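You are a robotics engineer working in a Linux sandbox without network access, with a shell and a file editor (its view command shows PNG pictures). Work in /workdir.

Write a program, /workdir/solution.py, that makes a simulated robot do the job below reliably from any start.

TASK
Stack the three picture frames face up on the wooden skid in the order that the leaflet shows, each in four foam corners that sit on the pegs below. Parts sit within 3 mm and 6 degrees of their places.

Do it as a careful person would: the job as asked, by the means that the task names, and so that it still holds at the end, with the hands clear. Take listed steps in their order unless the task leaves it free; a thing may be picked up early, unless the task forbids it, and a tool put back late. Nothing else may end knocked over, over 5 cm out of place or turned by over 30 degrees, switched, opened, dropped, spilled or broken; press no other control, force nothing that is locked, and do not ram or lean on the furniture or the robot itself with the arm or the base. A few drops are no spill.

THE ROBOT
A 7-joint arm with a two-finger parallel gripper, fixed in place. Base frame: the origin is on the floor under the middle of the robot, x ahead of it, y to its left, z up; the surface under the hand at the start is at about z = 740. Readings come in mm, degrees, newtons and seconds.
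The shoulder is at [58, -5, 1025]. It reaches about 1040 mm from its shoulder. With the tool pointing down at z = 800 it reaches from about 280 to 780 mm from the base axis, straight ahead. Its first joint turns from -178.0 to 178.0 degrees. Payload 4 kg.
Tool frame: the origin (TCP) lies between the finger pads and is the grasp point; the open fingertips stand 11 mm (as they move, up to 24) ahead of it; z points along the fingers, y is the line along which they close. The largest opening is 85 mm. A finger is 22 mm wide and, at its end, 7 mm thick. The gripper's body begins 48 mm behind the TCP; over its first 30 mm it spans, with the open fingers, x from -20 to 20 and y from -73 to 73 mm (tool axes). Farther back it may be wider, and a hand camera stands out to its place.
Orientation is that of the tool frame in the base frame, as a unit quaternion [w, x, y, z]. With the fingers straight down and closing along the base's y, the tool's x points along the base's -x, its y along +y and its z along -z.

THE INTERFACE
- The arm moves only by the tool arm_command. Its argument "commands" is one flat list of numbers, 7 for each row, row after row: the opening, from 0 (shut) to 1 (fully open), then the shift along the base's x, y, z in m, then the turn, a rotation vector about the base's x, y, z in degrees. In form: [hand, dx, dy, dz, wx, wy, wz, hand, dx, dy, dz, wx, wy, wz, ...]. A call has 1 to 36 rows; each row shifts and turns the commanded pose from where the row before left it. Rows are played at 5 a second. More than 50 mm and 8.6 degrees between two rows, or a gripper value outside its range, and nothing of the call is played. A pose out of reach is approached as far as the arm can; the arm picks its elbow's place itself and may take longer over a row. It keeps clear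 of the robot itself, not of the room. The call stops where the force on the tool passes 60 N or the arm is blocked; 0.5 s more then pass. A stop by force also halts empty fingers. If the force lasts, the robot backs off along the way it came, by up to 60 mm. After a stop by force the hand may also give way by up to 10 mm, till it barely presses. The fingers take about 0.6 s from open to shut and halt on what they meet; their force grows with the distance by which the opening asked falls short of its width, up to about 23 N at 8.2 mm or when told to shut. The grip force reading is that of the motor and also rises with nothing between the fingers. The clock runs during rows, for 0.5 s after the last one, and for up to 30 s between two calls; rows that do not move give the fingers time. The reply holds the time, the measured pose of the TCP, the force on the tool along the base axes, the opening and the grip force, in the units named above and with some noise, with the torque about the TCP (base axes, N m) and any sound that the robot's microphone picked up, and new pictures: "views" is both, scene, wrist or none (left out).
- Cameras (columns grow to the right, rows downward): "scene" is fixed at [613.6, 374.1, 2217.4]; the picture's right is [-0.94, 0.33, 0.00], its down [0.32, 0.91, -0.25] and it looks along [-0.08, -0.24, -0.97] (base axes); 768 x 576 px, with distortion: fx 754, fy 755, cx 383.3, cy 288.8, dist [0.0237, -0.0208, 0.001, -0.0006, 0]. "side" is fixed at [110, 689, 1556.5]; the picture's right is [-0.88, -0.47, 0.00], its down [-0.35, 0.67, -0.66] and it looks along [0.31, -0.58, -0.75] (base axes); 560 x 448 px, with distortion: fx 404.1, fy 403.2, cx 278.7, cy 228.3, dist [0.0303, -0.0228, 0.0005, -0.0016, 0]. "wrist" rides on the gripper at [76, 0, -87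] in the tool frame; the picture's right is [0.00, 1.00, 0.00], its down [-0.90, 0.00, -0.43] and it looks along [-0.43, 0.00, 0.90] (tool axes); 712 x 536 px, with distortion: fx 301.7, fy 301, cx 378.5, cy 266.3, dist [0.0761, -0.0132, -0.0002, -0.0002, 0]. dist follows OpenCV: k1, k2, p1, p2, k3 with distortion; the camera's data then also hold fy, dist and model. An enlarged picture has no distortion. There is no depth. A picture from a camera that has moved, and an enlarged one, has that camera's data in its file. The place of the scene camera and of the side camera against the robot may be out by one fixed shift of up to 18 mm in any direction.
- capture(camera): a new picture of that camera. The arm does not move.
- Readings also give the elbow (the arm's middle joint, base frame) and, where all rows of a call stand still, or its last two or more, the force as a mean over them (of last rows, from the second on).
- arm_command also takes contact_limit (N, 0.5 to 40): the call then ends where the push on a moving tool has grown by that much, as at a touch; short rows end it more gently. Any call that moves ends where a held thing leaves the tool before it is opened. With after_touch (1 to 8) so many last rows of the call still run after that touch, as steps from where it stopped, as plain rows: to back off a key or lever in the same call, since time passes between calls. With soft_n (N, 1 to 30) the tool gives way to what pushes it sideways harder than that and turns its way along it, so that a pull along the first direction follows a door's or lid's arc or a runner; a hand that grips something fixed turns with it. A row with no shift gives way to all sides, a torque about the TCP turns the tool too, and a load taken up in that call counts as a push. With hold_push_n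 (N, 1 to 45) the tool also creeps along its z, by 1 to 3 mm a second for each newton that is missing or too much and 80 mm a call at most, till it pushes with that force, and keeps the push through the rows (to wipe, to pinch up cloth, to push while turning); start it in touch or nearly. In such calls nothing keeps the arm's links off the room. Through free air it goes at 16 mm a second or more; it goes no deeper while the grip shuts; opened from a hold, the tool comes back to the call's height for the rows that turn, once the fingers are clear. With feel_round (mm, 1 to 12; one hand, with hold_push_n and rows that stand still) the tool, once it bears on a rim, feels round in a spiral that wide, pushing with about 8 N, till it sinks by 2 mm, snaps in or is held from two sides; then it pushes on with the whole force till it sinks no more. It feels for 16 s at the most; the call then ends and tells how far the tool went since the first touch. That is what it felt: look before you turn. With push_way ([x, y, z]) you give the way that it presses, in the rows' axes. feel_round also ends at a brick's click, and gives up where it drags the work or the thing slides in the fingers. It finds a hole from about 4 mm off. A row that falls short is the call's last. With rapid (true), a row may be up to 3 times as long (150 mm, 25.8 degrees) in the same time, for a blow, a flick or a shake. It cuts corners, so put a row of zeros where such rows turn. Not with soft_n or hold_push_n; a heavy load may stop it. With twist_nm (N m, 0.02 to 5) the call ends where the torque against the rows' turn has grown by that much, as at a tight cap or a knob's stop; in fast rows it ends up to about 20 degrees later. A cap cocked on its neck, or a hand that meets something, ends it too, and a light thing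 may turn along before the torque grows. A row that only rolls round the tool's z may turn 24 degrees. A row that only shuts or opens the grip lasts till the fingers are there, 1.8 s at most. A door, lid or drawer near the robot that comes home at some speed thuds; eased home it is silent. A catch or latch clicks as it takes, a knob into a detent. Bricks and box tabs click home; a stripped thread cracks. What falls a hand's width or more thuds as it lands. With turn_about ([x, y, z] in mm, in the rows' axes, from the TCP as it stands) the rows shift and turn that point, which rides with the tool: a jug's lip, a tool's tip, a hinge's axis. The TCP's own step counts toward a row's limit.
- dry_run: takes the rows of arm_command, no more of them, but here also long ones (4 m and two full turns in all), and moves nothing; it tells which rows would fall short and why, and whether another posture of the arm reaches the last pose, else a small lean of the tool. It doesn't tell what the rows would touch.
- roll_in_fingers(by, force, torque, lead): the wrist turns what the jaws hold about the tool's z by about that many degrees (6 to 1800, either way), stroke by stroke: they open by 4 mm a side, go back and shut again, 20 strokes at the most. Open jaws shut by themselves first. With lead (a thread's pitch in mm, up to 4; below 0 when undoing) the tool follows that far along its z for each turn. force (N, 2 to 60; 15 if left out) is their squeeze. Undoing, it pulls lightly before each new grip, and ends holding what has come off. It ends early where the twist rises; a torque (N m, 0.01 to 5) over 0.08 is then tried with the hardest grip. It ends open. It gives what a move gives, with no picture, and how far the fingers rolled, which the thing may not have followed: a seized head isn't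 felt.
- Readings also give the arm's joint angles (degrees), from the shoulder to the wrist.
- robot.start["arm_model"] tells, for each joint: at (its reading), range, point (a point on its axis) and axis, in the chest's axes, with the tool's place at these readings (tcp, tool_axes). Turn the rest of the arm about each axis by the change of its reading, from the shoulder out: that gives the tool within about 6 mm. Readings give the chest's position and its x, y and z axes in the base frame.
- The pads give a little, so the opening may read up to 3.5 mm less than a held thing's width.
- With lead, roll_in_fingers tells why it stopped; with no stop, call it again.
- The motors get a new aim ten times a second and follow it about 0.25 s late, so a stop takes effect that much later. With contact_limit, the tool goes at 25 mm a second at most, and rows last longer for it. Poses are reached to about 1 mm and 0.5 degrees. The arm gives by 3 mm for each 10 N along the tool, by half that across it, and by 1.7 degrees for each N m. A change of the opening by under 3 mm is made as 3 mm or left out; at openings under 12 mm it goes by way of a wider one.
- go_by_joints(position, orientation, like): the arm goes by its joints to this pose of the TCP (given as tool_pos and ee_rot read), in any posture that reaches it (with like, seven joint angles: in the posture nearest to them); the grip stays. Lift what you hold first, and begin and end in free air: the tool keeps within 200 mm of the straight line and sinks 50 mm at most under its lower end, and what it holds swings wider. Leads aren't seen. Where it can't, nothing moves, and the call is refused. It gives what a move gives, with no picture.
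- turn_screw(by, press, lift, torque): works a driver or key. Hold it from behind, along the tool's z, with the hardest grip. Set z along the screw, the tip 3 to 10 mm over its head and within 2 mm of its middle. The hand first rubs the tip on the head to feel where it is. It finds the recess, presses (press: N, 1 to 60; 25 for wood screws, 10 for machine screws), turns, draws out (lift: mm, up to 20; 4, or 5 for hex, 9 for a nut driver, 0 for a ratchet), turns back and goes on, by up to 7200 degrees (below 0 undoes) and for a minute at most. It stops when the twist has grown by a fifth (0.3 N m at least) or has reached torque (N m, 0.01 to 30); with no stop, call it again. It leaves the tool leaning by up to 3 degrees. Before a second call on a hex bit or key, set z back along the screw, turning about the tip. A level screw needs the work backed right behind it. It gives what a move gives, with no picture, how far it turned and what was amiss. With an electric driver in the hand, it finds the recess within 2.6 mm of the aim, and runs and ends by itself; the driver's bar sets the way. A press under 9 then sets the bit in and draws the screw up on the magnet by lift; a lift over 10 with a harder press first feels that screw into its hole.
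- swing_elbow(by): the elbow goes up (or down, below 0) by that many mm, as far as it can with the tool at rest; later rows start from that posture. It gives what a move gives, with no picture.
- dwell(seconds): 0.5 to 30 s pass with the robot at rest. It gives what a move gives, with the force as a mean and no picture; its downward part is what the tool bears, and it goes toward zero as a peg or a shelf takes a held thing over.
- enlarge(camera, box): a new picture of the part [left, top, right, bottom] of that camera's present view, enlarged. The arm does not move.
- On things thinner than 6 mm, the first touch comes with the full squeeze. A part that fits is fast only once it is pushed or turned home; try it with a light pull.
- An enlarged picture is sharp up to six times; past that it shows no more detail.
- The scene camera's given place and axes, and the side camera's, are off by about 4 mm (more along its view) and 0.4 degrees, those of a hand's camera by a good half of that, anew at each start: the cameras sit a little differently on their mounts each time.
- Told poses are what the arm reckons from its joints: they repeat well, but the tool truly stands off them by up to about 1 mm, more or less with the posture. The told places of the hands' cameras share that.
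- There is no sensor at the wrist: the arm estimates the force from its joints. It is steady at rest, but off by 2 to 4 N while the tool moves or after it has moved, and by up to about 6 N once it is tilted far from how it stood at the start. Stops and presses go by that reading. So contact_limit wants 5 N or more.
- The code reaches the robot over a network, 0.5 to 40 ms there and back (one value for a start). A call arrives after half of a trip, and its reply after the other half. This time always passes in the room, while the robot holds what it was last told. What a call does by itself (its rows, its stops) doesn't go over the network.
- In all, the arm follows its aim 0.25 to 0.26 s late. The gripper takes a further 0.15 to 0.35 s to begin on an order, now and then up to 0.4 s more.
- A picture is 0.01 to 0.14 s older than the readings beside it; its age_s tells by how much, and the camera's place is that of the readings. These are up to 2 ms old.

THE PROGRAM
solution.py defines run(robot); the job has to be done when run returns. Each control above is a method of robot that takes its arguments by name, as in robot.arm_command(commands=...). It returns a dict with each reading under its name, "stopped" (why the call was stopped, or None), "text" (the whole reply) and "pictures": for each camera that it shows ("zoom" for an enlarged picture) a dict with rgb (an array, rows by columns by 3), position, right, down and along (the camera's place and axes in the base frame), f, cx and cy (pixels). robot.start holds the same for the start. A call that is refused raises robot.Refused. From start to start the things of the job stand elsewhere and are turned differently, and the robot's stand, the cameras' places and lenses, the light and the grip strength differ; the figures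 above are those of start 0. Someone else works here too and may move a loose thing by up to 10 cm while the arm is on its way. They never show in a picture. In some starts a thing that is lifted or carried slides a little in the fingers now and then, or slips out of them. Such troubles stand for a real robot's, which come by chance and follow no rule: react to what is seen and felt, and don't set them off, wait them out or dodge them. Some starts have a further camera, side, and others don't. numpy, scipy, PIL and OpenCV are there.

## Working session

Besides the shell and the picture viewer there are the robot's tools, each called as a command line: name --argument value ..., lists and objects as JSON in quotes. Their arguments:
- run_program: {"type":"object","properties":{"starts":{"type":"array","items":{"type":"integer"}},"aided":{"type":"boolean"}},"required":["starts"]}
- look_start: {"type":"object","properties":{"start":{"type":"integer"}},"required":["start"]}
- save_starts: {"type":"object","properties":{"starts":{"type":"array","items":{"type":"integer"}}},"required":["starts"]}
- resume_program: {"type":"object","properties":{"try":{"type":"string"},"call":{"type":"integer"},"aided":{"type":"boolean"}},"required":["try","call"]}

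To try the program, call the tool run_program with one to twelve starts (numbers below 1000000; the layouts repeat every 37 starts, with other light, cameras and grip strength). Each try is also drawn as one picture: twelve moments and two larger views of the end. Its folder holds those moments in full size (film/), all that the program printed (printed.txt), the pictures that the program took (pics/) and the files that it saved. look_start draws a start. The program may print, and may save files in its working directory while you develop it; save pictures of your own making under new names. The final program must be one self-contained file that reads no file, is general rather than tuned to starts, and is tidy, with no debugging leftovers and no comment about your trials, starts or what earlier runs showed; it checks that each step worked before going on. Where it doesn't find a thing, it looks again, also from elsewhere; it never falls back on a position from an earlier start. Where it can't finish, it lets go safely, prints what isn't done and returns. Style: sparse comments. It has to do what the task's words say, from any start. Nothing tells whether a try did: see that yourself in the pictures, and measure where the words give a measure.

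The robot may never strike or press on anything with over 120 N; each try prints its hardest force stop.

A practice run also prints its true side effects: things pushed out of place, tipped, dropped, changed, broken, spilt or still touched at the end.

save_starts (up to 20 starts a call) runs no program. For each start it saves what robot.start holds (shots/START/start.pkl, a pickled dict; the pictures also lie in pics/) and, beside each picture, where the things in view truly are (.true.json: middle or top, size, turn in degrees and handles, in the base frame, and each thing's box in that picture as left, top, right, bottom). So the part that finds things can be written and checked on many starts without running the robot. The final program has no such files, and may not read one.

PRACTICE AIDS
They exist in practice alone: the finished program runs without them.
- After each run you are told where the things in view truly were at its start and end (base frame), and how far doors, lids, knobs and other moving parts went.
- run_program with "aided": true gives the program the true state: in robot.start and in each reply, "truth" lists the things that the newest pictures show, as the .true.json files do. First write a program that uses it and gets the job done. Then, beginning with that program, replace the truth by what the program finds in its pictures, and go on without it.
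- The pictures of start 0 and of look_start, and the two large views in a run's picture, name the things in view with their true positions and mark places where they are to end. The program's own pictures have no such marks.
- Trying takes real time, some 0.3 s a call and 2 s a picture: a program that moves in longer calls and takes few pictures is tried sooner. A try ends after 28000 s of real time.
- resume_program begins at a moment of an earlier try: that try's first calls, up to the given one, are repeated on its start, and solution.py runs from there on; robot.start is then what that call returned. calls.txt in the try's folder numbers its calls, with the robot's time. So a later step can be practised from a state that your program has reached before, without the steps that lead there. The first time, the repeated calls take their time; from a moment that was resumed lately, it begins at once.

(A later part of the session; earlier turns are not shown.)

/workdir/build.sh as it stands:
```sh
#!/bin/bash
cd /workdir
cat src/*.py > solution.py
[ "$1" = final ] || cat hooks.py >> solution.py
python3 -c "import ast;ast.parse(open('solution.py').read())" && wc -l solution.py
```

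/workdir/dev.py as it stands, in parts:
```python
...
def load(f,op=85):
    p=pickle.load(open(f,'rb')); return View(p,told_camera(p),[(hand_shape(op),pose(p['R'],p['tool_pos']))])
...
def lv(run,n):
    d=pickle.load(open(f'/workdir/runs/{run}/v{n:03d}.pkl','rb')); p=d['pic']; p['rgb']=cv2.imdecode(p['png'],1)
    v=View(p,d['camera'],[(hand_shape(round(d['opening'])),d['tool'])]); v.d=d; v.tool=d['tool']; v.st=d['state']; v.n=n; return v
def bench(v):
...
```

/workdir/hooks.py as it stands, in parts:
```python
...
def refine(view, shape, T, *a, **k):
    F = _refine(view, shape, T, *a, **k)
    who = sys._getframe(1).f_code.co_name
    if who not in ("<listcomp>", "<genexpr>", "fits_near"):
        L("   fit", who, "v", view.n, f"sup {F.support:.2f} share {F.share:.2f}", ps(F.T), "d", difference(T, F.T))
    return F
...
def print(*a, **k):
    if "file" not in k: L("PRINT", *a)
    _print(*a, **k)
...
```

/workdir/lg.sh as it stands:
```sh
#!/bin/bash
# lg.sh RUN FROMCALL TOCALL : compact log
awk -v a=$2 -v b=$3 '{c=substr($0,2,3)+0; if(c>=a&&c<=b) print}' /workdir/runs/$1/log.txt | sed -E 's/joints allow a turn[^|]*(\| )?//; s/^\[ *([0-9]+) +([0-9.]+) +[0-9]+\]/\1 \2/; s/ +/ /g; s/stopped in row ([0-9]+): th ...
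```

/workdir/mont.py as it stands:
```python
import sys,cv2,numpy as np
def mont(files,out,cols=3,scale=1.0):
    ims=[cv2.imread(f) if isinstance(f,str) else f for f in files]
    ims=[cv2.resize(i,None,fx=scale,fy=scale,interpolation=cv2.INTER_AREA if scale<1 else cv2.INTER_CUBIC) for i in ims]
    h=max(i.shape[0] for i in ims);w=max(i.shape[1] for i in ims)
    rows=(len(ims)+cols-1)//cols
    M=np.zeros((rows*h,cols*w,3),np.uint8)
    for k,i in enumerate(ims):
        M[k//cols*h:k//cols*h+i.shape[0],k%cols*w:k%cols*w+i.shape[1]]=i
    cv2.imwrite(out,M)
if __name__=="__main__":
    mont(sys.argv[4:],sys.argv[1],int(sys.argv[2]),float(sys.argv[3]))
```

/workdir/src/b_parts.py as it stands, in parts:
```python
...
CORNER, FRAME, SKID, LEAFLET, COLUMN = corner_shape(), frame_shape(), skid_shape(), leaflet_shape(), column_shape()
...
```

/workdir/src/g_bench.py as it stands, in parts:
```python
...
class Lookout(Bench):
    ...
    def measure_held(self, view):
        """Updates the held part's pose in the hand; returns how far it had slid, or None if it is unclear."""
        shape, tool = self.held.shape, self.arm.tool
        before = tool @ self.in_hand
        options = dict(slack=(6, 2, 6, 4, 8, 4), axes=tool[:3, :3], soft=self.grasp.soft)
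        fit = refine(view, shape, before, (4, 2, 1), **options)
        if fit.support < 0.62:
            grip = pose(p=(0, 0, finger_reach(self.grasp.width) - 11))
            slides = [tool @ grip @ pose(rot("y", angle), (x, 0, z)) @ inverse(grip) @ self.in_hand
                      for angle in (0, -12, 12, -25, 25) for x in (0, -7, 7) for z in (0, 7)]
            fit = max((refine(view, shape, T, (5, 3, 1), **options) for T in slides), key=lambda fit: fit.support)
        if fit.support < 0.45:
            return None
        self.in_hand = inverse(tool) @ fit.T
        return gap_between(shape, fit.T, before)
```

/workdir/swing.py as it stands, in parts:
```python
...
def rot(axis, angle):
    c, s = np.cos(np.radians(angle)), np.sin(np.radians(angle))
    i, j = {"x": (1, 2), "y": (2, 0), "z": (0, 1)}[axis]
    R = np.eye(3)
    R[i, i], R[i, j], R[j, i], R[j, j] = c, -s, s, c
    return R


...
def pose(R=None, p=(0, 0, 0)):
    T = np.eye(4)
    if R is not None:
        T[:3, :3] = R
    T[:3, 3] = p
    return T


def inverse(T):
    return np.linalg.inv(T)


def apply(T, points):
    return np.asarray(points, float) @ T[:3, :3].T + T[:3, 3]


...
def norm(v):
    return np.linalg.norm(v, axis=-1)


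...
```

```bash
cd /workdir && ./lg.sh 021_start113 160 190 | cut -c1-170; echo ...; ./lg.sh 021_start113 376 404 | cut -c1-170
```

```text
160 243.7 fit wide_search v 64 sup 0.82 share 0.72 [377.3 186.5 746.8] yaw 174.9 tilt 0.1 d [-2.1 -0.6 0.8 0.1 -0. 0.9]
160 243.7 > locate <black [376.6 186.6 747.7] yaw 174.9 tilt 0.7>
161 243.7 best locate v 65 F sup 0.87 share 0.71 [377.2 186.4 747. ] yaw 174.8 tilt 0.1
161 243.7 > take <black [377.2 186.4 747. ] yaw 174.8 tilt 0.1> [[ 0. -49. 27.2] yaw 180.0 tilt 180.0, 22.0, 42.0] [381.7 235.1 774.3] yaw -5.2 tilt 179.9
162 246.9 . a 2 [382.3 235.4 845. ] F [1.3, -2.7, -0.9] op 42.5 0.0 [ 24 29 -17 112 12 40 -53] 
163 250.9 . a 17 [381.3 235.8 773.9] F [1.5, 0.6, 0.1] op 42.5 0.1 [ 27 38 -12 115 15 28 -56] 
164 252.6 . a 4 [381.3 235.9 773.9] F [0.5, -0.1, -1.5] op 26.5 0.2 [ 28 38 -12 115 16 29 -57] 
165 254.3 . a 4 [381.3 235.9 774. ] F [0.9, 0.4, -0.5] op 22.0 30.0 [ 28 38 -12 115 16 29 -57] 
166 255.8 . a 5 [380.9 235.9 834.6] F [-0.2, -0.6, -2.5] op 22.0 29.8 [ 24 31 -17 112 14 39 -55] 
166 255.8 > put [ 0. 0. 14.] yaw 0.0 tilt 0.0
167 259.4 . a 15 [498. -8.4 862.1] F [2.0, -0.7, -2.2] op 22.0 29.6 [ 3 30 6 104 -5 46 -81] 
168 259.4 fit measure_held v 66 sup 0.79 share 0.49 [449.6 -10. 834.2] yaw 93.3 tilt 0.6 d [ 0.4 1.1 -0.5 0.2 -0.2 -0. ]
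168 259.4 fit measure_stack v 66 sup 0.65 share 0.22 [449.8 -35.8 767.4] yaw 92.9 tilt 0.3 d [-0.7 -0.5 0.4 -0. -0.3 -0. ]
168 259.4 fit fit_placed v 66 sup 0.76 share 0.24 [ 505. -104.2 768.5] yaw 92.8 tilt 0.8 d [-0.2 0.7 0.8 0.7 0. -0.1]
168 259.4 fit fit_placed v 66 sup 0.44 share 0.06 [497.6 38.2 767.6] yaw -177.1 tilt 0.3 d [-0.3 -0.4 -0. 0.1 -0. -0. ]
168 259.4 fit fit_placed v 66 sup 0.64 share 0.38 [394.2 33.2 767.5] yaw -87.1 tilt 1.0 d [-0.2 -0.1 0.4 1. 0.7 -0. ]
168 259.4 fit fit_placed v 66 sup 0.62 share 0.22 [ 401.7 -109.7 767.4] yaw 3.1 tilt 0.5 d [-0.1 0.4 0.2 0.5 0.6 0.2]
168 259.4 > line_up [449.7 -35.8 781.4] yaw 92.9 tilt 0.3 [ 0. 0. 14.] yaw 0.0 tilt 0.0
169 260.9 . a 3 [498.3 -34.1 862.8] F [1.6, -0.3, -1.1] op 22.0 29.5 [ 0 30 6 104 -3 46 -80] 
170 262.8 . a 7 [498.5 -34.5 837.2] F [1.0, -1.5, -2.5] op 22.0 29.9 [ -1 33 5 105 -4 42 -79] 
171 262.8 fit measure_held v 67 sup 0.80 share 0.49 [449.9 -36.2 809.9] yaw 93.0 tilt 0.4 d [-0.2 -0.2 0.6 0. -0. 0. ]
171 262.8 fit line_up v 67 sup 0.76 share 0.12 [450. -35.8 767. ] yaw 92.9 tilt 0.0 d [ 0.2 0. 0. -0. 0. -0.1]
171 262.8 < line_up [450. -35.8 781.4] yaw 92.9 tilt 0.3
171 262.8 > press_home [450. -35.8 781.4] yaw 92.9 tilt 0.3
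171 262.8 INJECT black [-4.8 -3.2 0. ]
172 263.9 . a 2 [503.5 -30.7 836.5] F [-0.2, 0.9, -1.4] op 22.0 29.9 [ 0 33 6 104 -4 43 -80] 
173 265.2 . a 11 [504.2 -31. 832.6] F [0.2, 0.6, -0.2] op 22.0 29.9 [ 0 34 5 104 -4 42 -80] TOUCH r4
173 265.2 < press_home False
174 266.3 . a 3 [503.5 -30.4 862.6] F [1.3, -0.4, -2.0] op 22.0 29.4 [ 0 31 6 102 -4 47 -80] 
175 267.2 . a 2 [501.9 -5.8 862.4] F [0.6, -0.5, -0.9] op 22.0 29.9 [ 4 30 6 103 -4 47 -83] 
176 267.2 fit measure_held v 68 sup 0.55 share 0.49 [446.6 -7.9 834.3] yaw 92.9 tilt 2.2 d [-1.9 3. -1. 0.5 -1.9 -0.1]
176 267.2 fit measure_stack v 68 sup 0.57 share 0.26 [450. -35.9 767.4] yaw 92.9 tilt 0.3 d [ 0.1 -0.1 0.4 -0. -0.3 0. ]
176 267.2 fit fit_placed v 68 sup 0.63 share 0.27 [ 505.2 -104.7 768.4] yaw 92.9 tilt 0.2 d [-0.2 0.2 0.8 -0.1 0.1 -0. ]
176 267.2 fit fit_placed v 68 sup 0.16 share 0.15 [498. 38.5 767.6] yaw -177.4 tilt 0.2 d [-0. -0. 0.1 -0.1 0.1 -0.3]
176 267.2 fit fit_placed v 68 sup 0.63 share 0.45 [394.4 33. 767.5] yaw -87.2 tilt 0.8 d [-0.2 -0.2 0.4 0.7 0.7 -0.1]
176 267.2 fit fit_placed v 68 sup 0.61 share 0.22 [ 401.7 -109.8 767.4] yaw 3.1 tilt 0.5 d [-0.2 0.4 0.2 0.4 0.6 0.2]
176 267.2 > line_up [449.9 -35.8 781.4] yaw 92.9 tilt 0.3 [ 0. 0. 14.] yaw 0.0 tilt 0.0
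177 269.8 . a 3 [506.2 -34.2 860.5] F [0.9, -0.7, -1.9] op 22.0 29.5 [ 0 32 6 100 -3 50 -80] 
178 271.7 . a 7 [506.1 -32.9 834.7] F [0.8, -0.5, -2.2] op 22.0 30.0 [ 0 35 6 101 -4 47 -80] 
179 271.7 fit measure_held v 69 sup 0.59 share 0.48 [449.9 -35. 812. ] yaw 92.9 tilt 4.7 d [ 0.3 0.2 2.7 0.2 -4.5 0. ]
180 274.1 . a 3 [506.4 -33. 862.7] F [0.3, -0.6, -3.3] op 22.0 29.6 [ 1 32 7 99 -4 51 -80] 
181 275.0 . a 2 [506. -8.8 853.9] F [3.3, 1.4, -0.1] op 22.0 29.5 [ 4 36 7 95 -4 56 -83] 
182 275.0 fit measure_held v 70 sup 0.60 share 0.48 [447.9 -10.9 836. ] yaw 92.8 tilt 0.1 d [-0.3 -0.2 0.2 -0.1 0.1 0.1]
182 275.0 fit measure_stack v 70 sup 0.58 share 0.28 [449.8 -35.8 767.7] yaw 93.0 tilt 0.2 d [-0.2 0. 0.7 -0.1 -0.2 0.1]
182 275.0 fit fit_placed v 70 sup 0.67 share 0.27 [ 505.3 -104.4 768.8] yaw 92.9 tilt 0.6 d [-0. 0.4 0.8 0.7 0.1 -0.1]
182 275.0 fit fit_placed v 70 sup 0.27 share 0.09 [499.7 38.4 767.5] yaw -176.1 tilt 0.7 d [ 1.9 -0.2 -0.2 -0.1 0.8 0.9]
182 275.0 fit fit_placed v 70 sup 0.63 share 0.54 [393.8 33.1 768. ] yaw -86.6 tilt 1.7 d [-0.5 -0. 0.6 1.3 1.5 0.4]
182 275.0 fit fit_placed v 70 sup 0.61 share 0.26 [ 402. -109.8 768.1] yaw 3.1 tilt 0.3 d [0.1 0.5 0.5 0.2 0.5 0.1]
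182 275.0 > line_up [449.8 -35.8 781.7] yaw 93.0 tilt 0.2 [ 0. 0. 14.] yaw 0.0 tilt 0.0
183 278.5 . a 3 [508.1 -33.8 853.5] F [1.7, 0.9, -1.9] op 22.0 29.5 [ 1 36 7 95 -3 57 -80] 
184 280.3 . a 7 [508.1 -33.2 833.7] F [0.6, 0.0, 0.4] op 22.0 30.2 [ 1 38 7 96 -4 53 -80] TOUCH r6
185 281.2 . a 2 [508.6 -33. 854.1] F [2.5, 0.6, -1.4] op 22.0 30.4 [ 1 36 8 95 -4 56 -80] 
186 282.2 . a 2 [506.2 -8.2 853.4] F [-0.4, 0.4, -1.4] op 22.0 29.9 [ 4 36 7 96 -4 56 -82] 
187 282.2 fit measure_held v 71 sup 0.60 share 0.48 [448.2 -10.8 834.8] yaw 93.0 tilt 0.5 d [ 0.1 -0.3 -0.5 0.1 -0.2 0. ]
187 282.2 fit measure_stack v 71 sup 0.60 share 0.26 [449.9 -35.8 767.7] yaw 93.0 tilt 0.2 d [ 0.1 0.1 0.7 -0.1 -0.2 -0. ]
187 282.2 fit fit_placed v 71 sup 0.68 share 0.29 [ 505.3 -104.4 768.8] yaw 93.0 tilt 0.6 d [-0.1 0.4 0.8 0.6 0.1 -0. ]
187 282.2 fit fit_placed v 71 sup 0.26 share 0.09 [499.8 38.4 767.5] yaw -175.6 tilt 0.9 d [ 2. -0.2 -0.3 0. 1.2 1.4]
187 282.2 fit fit_placed v 71 sup 0.68 share 0.47 [394.3 33.3 767.7] yaw -87.3 tilt 1.1 d [-0.1 0.1 0.4 1.1 0.6 -0.3]
187 282.2 fit fit_placed v 71 sup 0.63 share 0.26 [ 401.9 -109.8 767.9] yaw 3.1 tilt 0.4 d [-0. 0.3 0.3 0.2 0.6 0.1]
187 282.2 > line_up [449.8 -35.8 781.7] yaw 93.0 tilt 0.2 [ 0. 0. 14.] yaw 0.0 tilt 0.0
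188 285.5 . a 3 [507.8 -33.6 854.3] F [1.9, -0.1, -1.6] op 22.0 29.7 [ 2 36 8 95 -3 57 -80] 
189 287.4 . a 7 [508.2 -32.6 833.4] F [1.1, -0.3, -1.4] op 22.0 29.6 [ 2 38 8 96 -4 54 -80] TOUCH r7
190 288.5 . a 3 [508. -32.7 853.7] F [2.0, -1.6, -2.7] op 22.0 29.8 [ 2 36 8 95 -4 57 -80] 
...
376 567.4 . a 4 [506.7 252.1 774.5] F [0.7, -0.5, -2.0] op 26.5 0.0 [26 46 -4 92 4 42 52] 
377 568.9 . a 4 [506.7 252.1 774.4] F [0.7, -0.7, -1.6] op 22.0 29.4 [26 46 -4 92 4 42 52] 
378 570.6 . a 5 [506.4 252.1 833.8] F [2.7, -0.4, -1.9] op 22.0 29.2 [27 40 -3 90 2 50 54] 
378 570.6 > put [ 0. 0. 45.] yaw 0.0 tilt 0.0
379 574.4 . a 16 [401.9 -61.9 894.2] F [0.6, 0.4, -1.8] op 22.0 29.5 [-16 18 -7 118 4 45 100] 
380 574.4 fit measure_held v 130 sup 0.75 share 0.50 [451.8 -59.2 866.6] yaw 93.1 tilt 0.6 d [ 0.9 0.2 -0.5 -0.3 -0.2 0.1]
380 574.4 fit measure_stack v 130 sup 0.62 share 0.20 [450. -35. 767.4] yaw 92.6 tilt 0.1 d [ 0.4 -0.4 0.4 0.1 0.1 -0.3]
380 574.4 fit fit_placed v 130 sup 0.68 share 0.45 [ 505.1 -103.8 798.5] yaw 93.5 tilt 1.2 d [-0. 0.5 0.3 -0.8 -1.1 0.8]
380 574.4 fit fit_placed v 130 sup 0.73 share 0.25 [499. 39.4 799. ] yaw -177.9 tilt 0.7 d [ 0.5 0.3 0.6 0.2 -0.8 -0.6]
380 574.4 fit fit_placed v 130 sup 0.73 share 0.26 [395. 34.1 799.2] yaw -86.9 tilt 0.5 d [ 0. -0.2 0.6 -0.6 -0.2 0.4]
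380 574.4 fit fit_placed v 130 sup 0.51 share 0.06 [ 401.8 -108.5 798.7] yaw 2.7 tilt 0.1 d [ 0.1 0.7 0.4 -0.1 0. 0.1]
380 574.4 > line_up [450.1 -35.1 812.4] yaw 92.6 tilt 0.1 [ 0. 0. 45.] yaw 0.0 tilt 0.0
381 575.8 . a 3 [399.9 -37.9 894.5] F [0.9, -0.1, -0.5] op 22.0 29.3 [-14 17 -8 118 3 45 96] 
382 577.8 . a 7 [400.7 -37.7 867.7] F [0.9, -0.1, -1.0] op 22.0 30.0 [-13 20 -8 120 4 40 95] 
383 577.8 fit measure_held v 131 sup 0.76 share 0.50 [450.4 -35.3 840.1] yaw 92.5 tilt 0.2 d [-0. -0.2 0.3 0. 0.2 -0.1]
383 577.8 fit line_up v 131 sup 0.79 share 0.23 [450.1 -35.1 767.2] yaw 92.8 tilt 0.0 d [ 0.1 -0.1 0.2 -0. -0. 0.2]
383 577.8 < line_up [450.1 -35. 812.4] yaw 92.6 tilt 0.1
383 577.8 > press_home [450.1 -35. 812.4] yaw 92.6 tilt 0.1
383 577.8 INJECT red [ 4.3 -3.1 0. ]
384 578.9 . a 2 [396. -34.6 868.2] F [0.1, 0.0, -2.5] op 22.0 29.8 [-13 20 -8 121 4 40 95] 
385 580.5 . a 12 [396. -34.7 857.1] F [0.8, -2.0, 0.2] op 22.0 29.0 [-11 21 -6 122 3 37 96] TOUCH r6
385 580.5 < press_home False
386 581.7 . a 3 [396.1 -34.3 893.6] F [3.2, -0.5, -3.1] op 22.0 29.8 [-12 17 -7 119 2 44 96] 
387 582.6 . a 2 [396.8 -59.8 894.2] F [0.3, -1.7, -3.0] op 22.0 29.8 [-15 17 -6 118 2 45 101] 
388 582.6 fit measure_held v 132 sup 0.56 share 0.51 [452.9 -56.7 865.3] yaw 92.5 tilt 1.9 d [ 2.1 3.8 -1.3 -0.1 1.7 -0.1]
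388 582.6 fit measure_stack v 132 sup 0.53 share 0.23 [450. -35. 767.8] yaw 92.8 tilt 0.1 d [-0.1 -0. 0.8 0.1 -0. 0.2]
388 582.6 fit measure_stack v 132 sup 0.53 share 0.23 [450. -35. 767.8] yaw 92.8 tilt 0.1 d [-0.1 -0. 0.8 0.1 -0. 0.2]
388 582.6 fit measure_stack v 132 sup 0.29 share 0.22 [450.8 -52.6 767.8] yaw 93.1 tilt 0.2 d [-2.2 3.4 0.8 0.1 -0.1 -2.6]
388 582.6 fit measure_stack v 132 sup 0.22 share 0.21 [458.1 -29.1 767.2] yaw 86.8 tilt 0.0 d [-3.9 -3.1 0.2 0. 0. 3.1]
388 582.6 fit measure_stack v 132 sup 0.20 share 0.18 [454.1 -86.1 766.7] yaw 95.0 tilt 0.1 d [ 1. 2.9 -0.3 -0. 0.1 -0.7]
388 582.6 fit fit_placed v 132 sup 0.67 share 0.45 [ 505.1 -103.7 799. ] yaw 93.4 tilt 1.3 d [-0.1 0.5 0.3 -0.9 -1. 0.6]
388 582.6 fit fit_placed v 132 sup 0.69 share 0.25 [498.6 39.6 799.5] yaw -177.7 tilt 0.1 d [ 0.4 0.5 0.5 -0. -0.1 -0.5]
388 582.6 fit fit_placed v 132 sup 0.65 share 0.30 [394.2 34.3 799.6] yaw -88.0 tilt 0.3 d [-0.4 0.2 0.7 0. -0.2 -0.8]
388 582.6 fit fit_placed v 132 sup 0.11 share 0.13 [ 403.4 -109.4 798.6] yaw 2.8 tilt 0.4 d [ 1.7 -0.1 -0.1 0.3 0.2 -0. ]
388 582.6 > line_up [449.9 -35.1 812.8] yaw 92.8 tilt 0.1 [ 0. 0. 45.] yaw 0.0 tilt 0.0
389 587.3 . a 3 [392.9 -38.2 893.3] F [0.4, 0.1, -3.1] op 22.0 30.1 [-13 16 -7 121 2 42 98] 
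390 589.3 . a 7 [393.3 -38.7 867.6] F [1.7, 0.3, -2.1] op 22.0 29.9 [-13 19 -7 123 3 37 97] 
391 589.3 fit measure_held v 133 sup 0.55 share 0.51 [450.5 -34.9 840.5] yaw 92.9 tilt 0.7 d [ 0.2 0.3 0.1 0.8 -0.3 0. ]
391 589.3 fit line_up v 133 sup 0.79 share 0.29 [450.2 -34.9 767.3] yaw 92.9 tilt 0.0 d [ 0.2 0.1 0.3 0. -0. 0.1]
391 589.3 < line_up [450.1 -34.9 812.8] yaw 92.8 tilt 0.1
391 589.3 > press_home [450.1 -34.9 812.8] yaw 92.8 tilt 0.1
392 591.7 . a 2 [392.4 -38.8 867.6] F [1.3, 1.5, -0.7] op 22.0 29.8 [-12 18 -6 123 3 37 96] 
393 592.6 . a 2 [393.5 -38.5 867.4] F [1.4, 1.7, 0.4] op 22.0 29.7 [-12 19 -6 123 3 37 96] 
394 594.4 . a 11 [394.2 -38.3 857.2] F [1.1, 1.0, -0.7] op 22.0 29.7 [-12 20 -6 124 4 34 96] TOUCH r6
394 594.4 < press_home False
395 595.5 . a 3 [393.1 -38.3 893.9] F [1.4, -0.3, -0.2] op 22.0 29.5 [-13 15 -7 121 3 42 97] 
396 596.4 . a 2 [394.6 -63.4 893.6] F [0.5, -0.4, 0.0] op 22.0 29.3 [-16 16 -6 120 3 43 100] 
397 596.4 fit measure_held v 134 sup 0.54 share 0.51 [451.3 -60.7 864.6] yaw 92.4 tilt 0.8 d [-0.3 -0.2 -1.7 0.7 -0.1 -0. ]
397 596.4 fit measure_stack v 134 sup 0.50 share 0.24 [449.9 -35.2 767.4] yaw 92.8 tilt 0.3 d [-0.1 -0.2 0.4 0.2 0.2 -0. ]
397 596.4 fit measure_stack v 134 sup 0.50 share 0.24 [449.9 -35.2 767.4] yaw 92.8 tilt 0.3 d [-0.1 -0.2 0.4 0.2 0.2 -0. ]
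397 596.4 fit measure_stack v 134 sup 0.27 share 0.18 [452.2 -75.6 766.8] yaw 93.2 tilt 0.1 d [-0.7 -1.6 -0.2 0. 0.1 0.4]
397 596.4 fit measure_stack v 134 sup 0.14 share 0.21 [507.8 -38.8 767.2] yaw 90.5 tilt 0.0 d [ 0.8 -0.8 0.2 -0. 0. 0.7]
397 596.4 fit measure_stack v 134 sup 0.18 share 0.25 [440.3 -34.4 767.5] yaw 85.4 tilt 0.0 d [ 2.4 -2.4 0.5 0. -0. 1.6]
397 596.4 fit fit_placed v 134 sup 0.67 share 0.52 [ 505.1 -103.9 798.5] yaw 93.4 tilt 1.2 d [-0.1 0.6 0.5 -1. -1.1 0.6]
397 596.4 fit fit_placed v 134 sup 0.71 share 0.23 [498.5 39.3 799. ] yaw -177.4 tilt 0.4 d [ 0.3 0.3 0.6 -0.4 -0.5 -0.1]
397 596.4 fit fit_placed v 134 sup 0.68 share 0.27 [393.6 33.8 799.4] yaw -87.3 tilt 0.7 d [-1.1 -0.1 0.7 -0.9 -0.4 -0.1]
397 596.4 fit fit_placed v 134 sup 0.27 share 0.14 [ 404.7 -109.6 798.3] yaw 1.1 tilt 0.3 d [ 3. -0.1 -0. -0.1 0.2 -1.7]
397 596.4 > line_up [450. -35.3 812.4] yaw 92.8 tilt 0.3 [ 0. 0. 45.] yaw 0.0 tilt 0.0
398 601.0 . a 3 [393.5 -37.6 895.2] F [0.6, -3.4, -1.5] op 22.0 29.7 [-12 15 -7 121 4 43 95] 
399 602.9 . a 7 [392.6 -38.4 869.4] F [0.1, -0.5, -1.3] op 22.0 29.6 [-11 18 -7 123 5 37 94] 
400 602.9 fit measure_held v 135 sup 0.55 share 0.51 [449.5 -35.5 840.6] yaw 92.9 tilt 0.7 d [ 0.1 0. 0.3 -0.5 0.4 0. ]
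400 602.9 fit line_up v 135 sup 0.80 share 0.37 [450.2 -34.7 767. ] yaw 92.6 tilt 0.1 d [ 0.3 0.5 0. -0.1 -0. -0.1]
400 602.9 < line_up [450.2 -34.6 812.4] yaw 92.8 tilt 0.3
400 602.9 > press_home [450.2 -34.6 812.4] yaw 92.8 tilt 0.3
401 605.2 . a 2 [393.5 -38.4 869.1] F [-0.7, 0.5, -0.5] op 22.0 29.6 [-12 18 -7 123 5 37 94] 
402 607.1 . a 12 [394.6 -38.4 857.2] F [1.3, -0.4, -0.8] op 22.0 30.0 [-12 20 -7 124 5 34 94] TOUCH r7
402 607.1 < press_home False
403 608.3 . a 3 [393.5 -38.4 893.6] F [-0.5, -0.9, -1.8] op 22.0 30.1 [-13 15 -8 121 4 42 96] 
404 609.2 . a 2 [393.8 -63.1 894.6] F [2.0, 0.1, -1.4] op 22.0 30.5 [-16 16 -7 120 4 43 98] 
```

```bash
cd /workdir && cat > t34.py <<'E'
from dev import *
run=sys.argv[1]; a,b=int(sys.argv[2]),int(sys.argv[3]); P=np.array(eval(sys.argv[4]))
for f in sorted(glob.glob(f'runs/{run}/v*.pkl')):
    d=pickle.load(open(f,'rb'))
    if a<=d['call']<=b and d['truth']:
        ts=[(t['centre'],t.get('yaw')) for t in d['truth'] if 'corner' in t['name'] and norm(np.array(t['centre'])-P)<22]
        print(f[-8:-4],d['call'],d['state']['held'],d['tool'][:3,3].round(0),ts)
E
python3 t34.py 021_start113 495 660 "[504,-107,850]"; ./lg.sh 021_start113 600 636 | grep -v "fit_placed\|measure_stack" | cut -c1-170
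```

```text
v161 497 corner [502. -75. 912.] []
v162 498 corner [502. -75. 912.] []
v163 501 corner [ 505. -120.  871.] [([504.0, -106.0, 861.0], 93.0)]
v164 505 corner [ 506. -121.  858.] [([504.0, -107.0, 848.0], 93.0)]
v165 509 None [502. -75. 912.] [([504.0, -107.0, 848.0], 92.0)]
v166 511 None [ 739. -339.  840.] [([504.0, -107.0, 848.0], 92.0)]
v167 512 None [ 739. -339.  840.] [([504.0, -107.0, 848.0], 92.0)]
v168 519 corner [464.  37. 912.] [([504.0, -107.0, 848.0], 92.0)]
v169 520 corner [464.  37. 912.] [([504.0, -107.0, 848.0], 92.0)]
v170 523 corner [513.  40. 875.] [([504.0, -107.0, 848.0], 92.0)]
v171 529 corner [468.  35. 915.] [([504.0, -107.0, 848.0], 92.0)]
v172 530 corner [468.  35. 915.] [([504.0, -107.0, 848.0], 92.0)]
v173 533 corner [512.  38. 874.] [([504.0, -107.0, 848.0], 92.0)]
v174 536 corner [513.  39. 860.] [([504.0, -107.0, 848.0], 92.0)]
v175 540 None [468.  36. 914.] [([496.0, -98.0, 851.0], 97.0)]
v176 542 None [ 416. -460.  840.] [([496.0, -98.0, 851.0], 97.0)]
v177 543 None [ 416. -460.  840.] [([496.0, -98.0, 851.0], 97.0)]
v178 550 corner [391.  92. 912.] [([496.0, -98.0, 851.0], 97.0)]
v179 551 corner [391.  92. 912.] [([496.0, -98.0, 851.0], 97.0)]
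v180 554 corner [392.  46. 871.] [([496.0, -98.0, 851.0], 97.0)]
v181 560 corner [391.  89. 914.] [([496.0, -98.0, 851.0], 97.0)]
v182 561 corner [391.  89. 914.] [([496.0, -98.0, 851.0], 97.0)]
v183 564 corner [393.  46. 873.] [([496.0, -98.0, 851.0], 97.0)]
v184 566 corner [393.  46. 858.] [([496.0, -98.0, 851.0], 97.0)]
v185 570 None [392.  89. 914.] [([496.0, -98.0, 851.0], 97.0)]
v186 572 None [ 677. -469.  840.] [([496.0, -98.0, 851.0], 97.0)]
v187 573 None [ 677. -469.  840.] [([496.0, -98.0, 851.0], 97.0)]
v188 580 corner [ 338. -112.  914.] [([496.0, -98.0, 851.0], 97.0)]
v189 581 corner [ 338. -112.  914.] [([496.0, -98.0, 851.0], 97.0)]
v190 584 corner [ 382. -112.  870.] [([496.0, -98.0, 851.0], 97.0)]
v191 590 corner [ 334. -115.  912.] [([496.0, -98.0, 851.0], 97.0)]
v192 591 corner [ 334. -115.  912.] [([496.0, -98.0, 851.0], 97.0)]
v193 594 corner [ 382. -112.  869.] [([496.0, -98.0, 851.0], 97.0)]
v194 598 corner [ 383. -112.  857.] [([496.0, -98.0, 851.0], 97.0)]
v195 602 None [ 335. -115.  912.] [([496.0, -98.0, 851.0], 97.0)]
v196 605 None [329. 429. 842.] [([496.0, -98.0, 851.0], 97.0)]
v197 606 None [329. 429. 842.] [([496.0, -98.0, 851.0], 97.0)]
v198 614 gold [401. -64. 923.] [([496.0, -98.0, 851.0], 97.0)]
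v199 616 gold [ 431. -310.  829.] [([496.0, -98.0, 851.0], 97.0)]
v200 617 gold [ 431. -310.  829.] [([496.0, -98.0, 851.0], 97.0)]
v201 624 None [ 445.  -93. 1034.] [([496.0, -98.0, 851.0], 97.0)]
v202 625 None [ 445.  -93. 1034.] [([496.0, -98.0, 851.0], 97.0)]
v203 627 None [ 435.  -25. 1055.] [([496.0, -98.0, 851.0], 97.0)]
v204 628 None [ 435.  -25. 1055.] [([496.0, -98.0, 851.0], 97.0)]
v205 630 None [ 398. -149. 1023.] [([496.0, -98.0, 851.0], 97.0)]
v206 631 None [ 398. -149. 1023.] [([496.0, -98.0, 851.0], 97.0)]
v207 633 None [ 381.  -88. 1039.] [([496.0, -98.0, 851.0], 97.0)]
v208 634 None [ 381.  -88. 1039.] [([496.0, -98.0, 851.0], 97.0)]
v209 636 None [ 490. -162. 1010.] [([496.0, -98.0, 851.0], 97.0)]
v210 637 None [ 490. -162. 1010.] [([496.0, -98.0, 851.0], 97.0)]
v211 638 None [ 490. -162. 1010.] [([496.0, -98.0, 851.0], 97.0)]
v212 640 None [ 372.   31. 1012.] [([496.0, -98.0, 851.0], 97.0)]
v213 641 None [ 372.   31. 1012.] [([496.0, -98.0, 851.0], 97.0)]
v214 644 None [ 487. -112.  935.] [([496.0, -98.0, 851.0], 97.0)]
v215 645 None [ 487. -112.  935.] [([496.0, -98.0, 851.0], 97.0)]
v216 652 corner [502. -76. 911.] []
v217 653 corner [502. -76. 911.] []
v218 656 corner [ 506. -122.  871.] [([504.0, -106.0, 862.0], 94.0)]
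v219 659 corner [ 506. -123.  857.] [([504.0, -107.0, 848.0], 94.0)]
600 923.9 . a 6 [ 375.4 -112.4 909.8] F [0.6, -0.9, 0.2] op 64.5 0.0 [-26 7 0 131 -13 30 39] 
600 923.9 < let_go <corner [ 400.4 -110.2 830.2] yaw 2.6 tilt 0.3>
601 925.0 . a 3 [ 334.6 -114.8 912.3] F [-0.4, 1.4, -1.0] op 64.5 0.0 [-30 2 2 136 -17 30 48] 
602 925.0 > add_to_stack <corner [ 400.4 -110.2 830.2] yaw 2.6 tilt 0.3> [-71.8 51.8 62. ] yaw -90.0 tilt 0.0
602 925.0 > choose gold [[ 0. 0. 76.] yaw 0.0 tilt 0.0, [ 0. 0. 76.] yaw 180.0 tilt 0.0]
602 925.0 < choose [<gold [375. 408.5 745.1] yaw 65.7 tilt 0.6>, <plan w22.0 o42.0 c0.0 lean 1 roll 8 slot [ 0. 0. 76.]>, [[ 0. 0. 76.] yaw 0.0 tilt 0.0, [ 0. 0. 76.] yaw
603 928.2 . a 4 [ 334.8 -114.6 912.2] F [-0.4, 1.4, -1.0] op 42.5 0.2 [-30 2 2 136 -17 30 48] 
604 934.6 . a 28 [329.4 428.8 841.8] F [2.9, -1.4, -2.8] op 42.5 0.0 [ 48 40 -17 91 15 50 -4] 
604 934.6 > scan
605 934.6 fit wide_search v 196 sup 0.78 share 0.71 [375.7 408.8 747.2] yaw 65.7 tilt 0.1 d [ 0.6 -0.3 1.2 0. 0.1 -0.3]
605 934.6 > locate <gold [375. 408.5 745.1] yaw 65.7 tilt 0.6>
606 934.6 best locate v 197 F sup 0.87 share 0.71 [375.8 408.6 747.1] yaw 65.7 tilt 0.1
606 934.6 > take <gold [375.8 408.6 747.1] yaw 65.7 tilt 0.1> [[ 0. 49. 27.2] yaw 0.0 tilt 180.0, 22.0, 42.0] [331.2 428.7 774.4] yaw 65.7 tilt 179.9
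607 938.7 . a 2 [331.2 428.3 845.1] F [0.9, -1.1, -1.8] op 42.5 0.0 [ 47 40 -17 90 14 53 -4] 
608 942.4 . a 16 [331. 427.9 774. ] F [-0.3, -1.1, 1.9] op 42.5 0.1 [ 48 47 -15 93 16 43 -5] 
609 944.2 . a 4 [331. 427.9 774. ] F [-0.2, -1.1, 1.9] op 26.5 0.1 [ 48 47 -15 93 16 43 -5] 
610 945.9 . a 4 [331. 428. 774.1] F [-0.9, -0.2, 1.6] op 22.0 29.2 [ 48 47 -15 93 16 43 -5] 
611 947.4 . a 5 [330.9 428.7 834.7] F [0.9, 0.0, -1.9] op 22.0 29.7 [ 47 41 -17 90 14 51 -4] 
611 947.4 > put [ 0. 0. 76.] yaw 0.0 tilt 0.0
612 953.0 . a 24 [400.8 -63.5 923. ] F [0.5, 1.0, -1.5] op 22.0 29.6 [-30 16 -24 115 8 51 95] 
613 954.8 . go_by 0 [400.7 -63.6 923.1] F [3.4, 0.9, -2.4] op 22.0 29.3 [-12 14 -1 115 0 50 104] 
614 954.8 fit measure_held v 198 sup 0.81 share 0.50 [450.3 -60.7 896.5] yaw 92.4 tilt 0.7 d [ 0.6 0.8 0.5 0.1 -0.2 0.1]
614 954.8 ! TROUBLE in put a corner for the frame is out of its place
614 954.8 PRINT Setback: a corner for the frame is out of its place.
614 954.8 > set_down
615 963.1 . a 14 [ 430.8 -309.8 829.4] F [2.0, -1.0, -1.9] op 22.0 29.4 [-34 38 10 97 -8 46 107] 
615 963.1 > scan
617 963.1 fit measure_held v 200 sup 0.79 share 0.50 [ 473.7 -334. 803. ] yaw 60.1 tilt 0.3 d [-0.4 0.1 0.4 0.1 0. -0.1]
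618 967.4 . a 15 [ 431.2 -311.9 773.8] F [2.0, 0.6, 0.0] op 22.0 29.7 [-35 44 8 98 -8 39 108] TOUCH r14
618 967.4 > let_go
619 969.2 . a 4 [ 431.2 -311.9 773.8] F [2.1, 0.1, -0.7] op 42.0 0.1 [-35 44 8 98 -8 39 108] 
620 970.7 . a 5 [ 431.1 -311.5 827.8] F [2.1, -1.0, -1.1] op 42.0 0.0 [-35 38 8 96 -7 47 106] 
620 970.7 < let_go <gold [ 474. -335.9 747.2] yaw 60.0 tilt 0.2>
620 970.7 > take_stock
621 971.8 . a 3 [ 431.3 -311.4 888. ] F [0.6, -0.5, -1.9] op 42.0 0.1 [-34 33 9 92 -6 55 105] 
622 974.1 . a 4 [ 431.3 -311.5 888. ] F [0.7, -0.5, -1.9] op 85.2 0.1 [-34 33 9 92 -6 55 105] 
622 974.1 > look_around [ 431.1 -311.5 827.8]
622 974.1 > check_stack
623 976.9 . a 11 [ 445.2 -92.8 1034. ] F [2.0, 0.0, -2.0] op 85.2 0.0 [-24 15 -4 92 -9 76 108] 
626 982.4 . a 6 [ 434.9 -25.3 1054.8] F [1.2, -0.1, -1.1] op 85.2 0.0 [ -9 7 -11 98 8 72 95] 
629 988.8 . a 10 [ 397.6 -149.2 1022.9] F [1.9, -1.2, -0.5] op 85.2 0.0 [-41 14 5 100 -27 77 126] 
632 993.8 . a 6 [ 381.2 -87.5 1038.6] F [0.3, -0.8, -2.1] op 85.2 0.0 [-32 -3 -2 114 -18 60 124] 
634 993.8 > loosen [<corner? [-71.8 -51.8 62. ] yaw 0.0 tilt 0.0>]
634 993.8 < check_stack False
634 993.8 > look_around [448.3 -35. 804.6]
635 999.4 . a 6 [ 490.2 -161.9 1009.6] F [1.5, -0.1, -2.8] op 84.8 0.0 [-26 24 2 84 -11 75 108] 
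635 999.4 > scan
636 999.4 > locate <corner? [ 503.3 -104.5 829.9] yaw 92.6 tilt 0.2>
```

```bash
cd /workdir && ./lg.sh 021_start113 530 541 | cut -c1-190; python3 dev.py 021_start113 174 175 -r
```

```text
530 819.2 fit measure_held v 172 sup 0.77 share 0.52 [454.8 35.8 884.2] yaw -177.9 tilt 0.6 d [ 0.1 -1.9 -0.4 -0.2 0.6 -0.1]
530 819.2 fit measure_stack v 171 sup 0.62 share 0.35 [449.8 -34.9 768. ] yaw 92.7 tilt 0.3 d [-0.4 -0.3 1. 0.2 -0.2 0.3]
530 819.2 fit find_seat v 172 sup 0.78 share 0.39 [499.5 39.4 799.6] yaw -178.0 tilt 0.3 d [ 1.5 0.1 0.2 0. -0.1 -0.8]
530 819.2 > line_up [499.3 39.3 830.6] yaw -178.0 tilt 0.3 [ 71.8 -51.8 62. ] yaw 90.0 tilt 0.0
531 820.8 . a 4 [512.2 38.4 915.6] F [-1.0, -0.6, 0.1] op 47.5 7.7 [ 16 22 15 106 -9 44 6] 
532 823.3 . a 10 [511.9 38.1 874.2] F [2.2, -1.5, -0.8] op 47.5 7.9 [ 15 26 14 110 -11 36 8] 
533 823.3 fit measure_held v 173 sup 0.78 share 0.52 [499.1 38.4 843.3] yaw -177.8 tilt 1.0 d [ 0. -0.2 0.4 -0.2 -0.7 -0. ]
533 823.3 < line_up [499.3 39.3 830.6] yaw -178.0 tilt 0.3
533 823.3 > press_home [499.3 39.3 830.6] yaw -178.0 tilt 0.3
534 824.3 . a 2 [512.9 39. 873.5] F [1.6, -0.6, -1.3] op 47.5 7.3 [ 15 26 14 109 -11 37 7] 
535 826.1 . a 6 [513.1 39.3 860.3] F [2.0, -0.6, 1.4] op 47.5 7.5 [ 14 28 13 110 -12 35 8] 
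536 826.1 fit measure_held v 174 sup 0.68 share 0.52 [499.2 39.9 829.2] yaw -178.3 tilt 0.4 d [-0.8 -0. -0.3 0.1 0.2 -0. ]
536 826.1 < press_home True
536 826.1 > let_go
537 827.9 . a 4 [512.7 39.2 859.8] F [3.0, -1.8, -1.3] op 64.5 0.1 [ 14 28 13 110 -12 36 8] 
538 829.5 . a 5 [508.2 38.7 914. ] F [1.5, -0.4, -2.8] op 64.5 0.1 [ 16 22 15 106 -9 44 5] 
538 829.5 < let_go <corner [499.2 39.9 829.2] yaw -178.3 tilt 0.4>
539 830.6 . a 3 [468. 35.7 914.5] F [1.4, 0.0, 0.1] op 64.5 0.1 [ 16 18 15 113 -8 42 5] 
540 830.6 > add_to_stack <corner [499.2 39.9 829.2] yaw -178.3 tilt 0.4> [ 71.8 -51.8 62. ] yaw 90.0 tilt 0.0
540 830.6 > choose corner [[71.8 51.8 62. ] yaw 180.0 tilt 0.0]
540 830.6 < choose [<corner [ 430.3 -463.4 742.4] yaw -14.9 tilt 0.7>, <plan w48.0 o64.0 c0.0 lean 1 roll 37 slot [71.8 51.8 62. ]>, [[71.8 51.8 62. ] yaw 180.0 tilt 0.0]]
541 837.3 . a 22 [ 416. -459.5 840.1] F [0.9, 0.9, -2.4] op 64.5 0.0 [-41 48 21 74 -17 60 50] 
541 837.3 > scan
```

View /workdir/v/a.png

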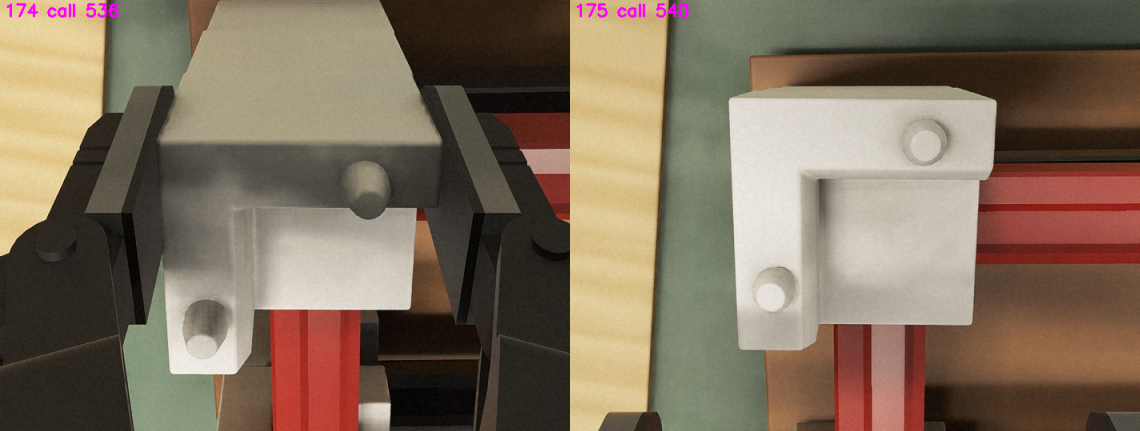

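```bash
cd /workdir && python3 - <<'E'
p='src/g_bench.py'
s=open(p).read()
old="""            slides = [tool @ grip @ pose(rot("y", angle), (x, 0, z)) @ inverse(grip) @ self.in_hand
                      for angle in (0, -12, 12, -25, 25) for x in (0, -7, 7) for z in (0, 7)]
            fit = max((refine(view, shape, T, (5, 3, 1), **options) for T in slides), key=lambda fit: fit.support)
"""
new="""            guesses = [tool @ grip @ pose(rot("y", angle), (x, 0, z)) @ inverse(grip) @ self.in_hand
                       for angle in (0, -12, 12, -25, 25) for x in (0, -7, 7) for z in (0, 7)]
            guesses.append(tool @ inverse(self.grasp.tool))
            fit = max((refine(view, shape, T, (5, 3, 1), **options) for T in guesses), key=lambda fit: fit.support)
"""
assert old in s
open(p,'w').write(s.replace(old,new))
E
cat > t35.py <<'E'
from dev import *
run='021_start113'
for ref,ns in ((66,(68,69,70,71)),(130,(132,133,134,135))):
    nominal=lv(run,ref).st['in_hand']
    for n in ns:
        v=lv(run,n); b=bench(v); b.grasp=b.grasp._replace(tool=inverse(nominal))
        slid=b.measure_held(v); T=v.tool@b.in_hand
        t=[x for x in v.d['truth'] if x['name'].startswith(b.held.name)]
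        print(n, round(slid,1), apply(T,FRAME.middle), t and t[0]['centre'])
E
python3 t35.py; python3 unused.py
```

```text
68 6.1 [453.46  -7.65 842.46] [453.0, -9.0, 842.0]
69 8.0 [456.77 -34.64 817.39] [456.0, -36.0, 817.0]
70 12.9 [455.08 -10.56 840.59] [455.0, -12.0, 840.0]
71 13.0 [455.49 -10.4  839.72] [455.0, -12.0, 839.0]
132 5.8 [446.33 -57.01 874.49] [446.0, -59.0, 874.0]
133 7.5 [443.56 -35.47 849.53] [443.0, -38.0, 849.0]
134 7.5 [444.41 -61.18 874.02] [444.0, -63.0, 874.0]
135 7.7 [442.59 -35.84 850.18] [442.0, -38.0, 849.0]
unused def run
longest 120
```

```bash
cd /workdir && rm -rf bak/src_09 && cp -r src bak/src_09 && ./build.sh final && cp solution.py bak/solution_final_09.py && grep -nE "open\(|pickle|truth|import |TODO|print\(" solution.py; grep -nE "^\s*#" solution.py; python3 -m pyflakes solution.py 2>&1 | head; python3 -c "import solution; print(solution.run)"; rm -rf __pycache__/solution*
```

```text
1791 solution.py
5:import collections
6:import contextlib
7:import functools
8:import itertools
10:import cv2
11:import numpy as np
12:from scipy.linalg import block_diag
13:from scipy.spatial import ConvexHull
14:from scipy.spatial.transform import Rotation
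1762:                print(f"Setback: {trouble}.")
1787:        print("Done: the three frames are stacked.")
1791:        print(f"Not done: {trouble}. Not in place:", ", ".join(f"{n} x {title(name)}" for name, n in left.items()))
19:# ---------------------------------------------------------------- geometry
172:# ---------------------------------------------------------------- the parts
269:# Points inside the parts, at which their colours are read.
275:# The sides on which a part can lie, each with the number of turns that bring it upright.
319:# ---------------------------------------------------------------- pictures
461:# ---------------------------------------------------------------- finding things
714:# ---------------------------------------------------------------- reach and clearance
860:# ---------------------------------------------------------------- the robot
968:# ---------------------------------------------------------------- the table and what is on it
1419:# ---------------------------------------------------------------- the job
1614:            # A frame has play in its corners, so it is centred on the skid itself.
python3.13: No module named pyflakes
<function run at 0x7f80bd0b6840>
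```

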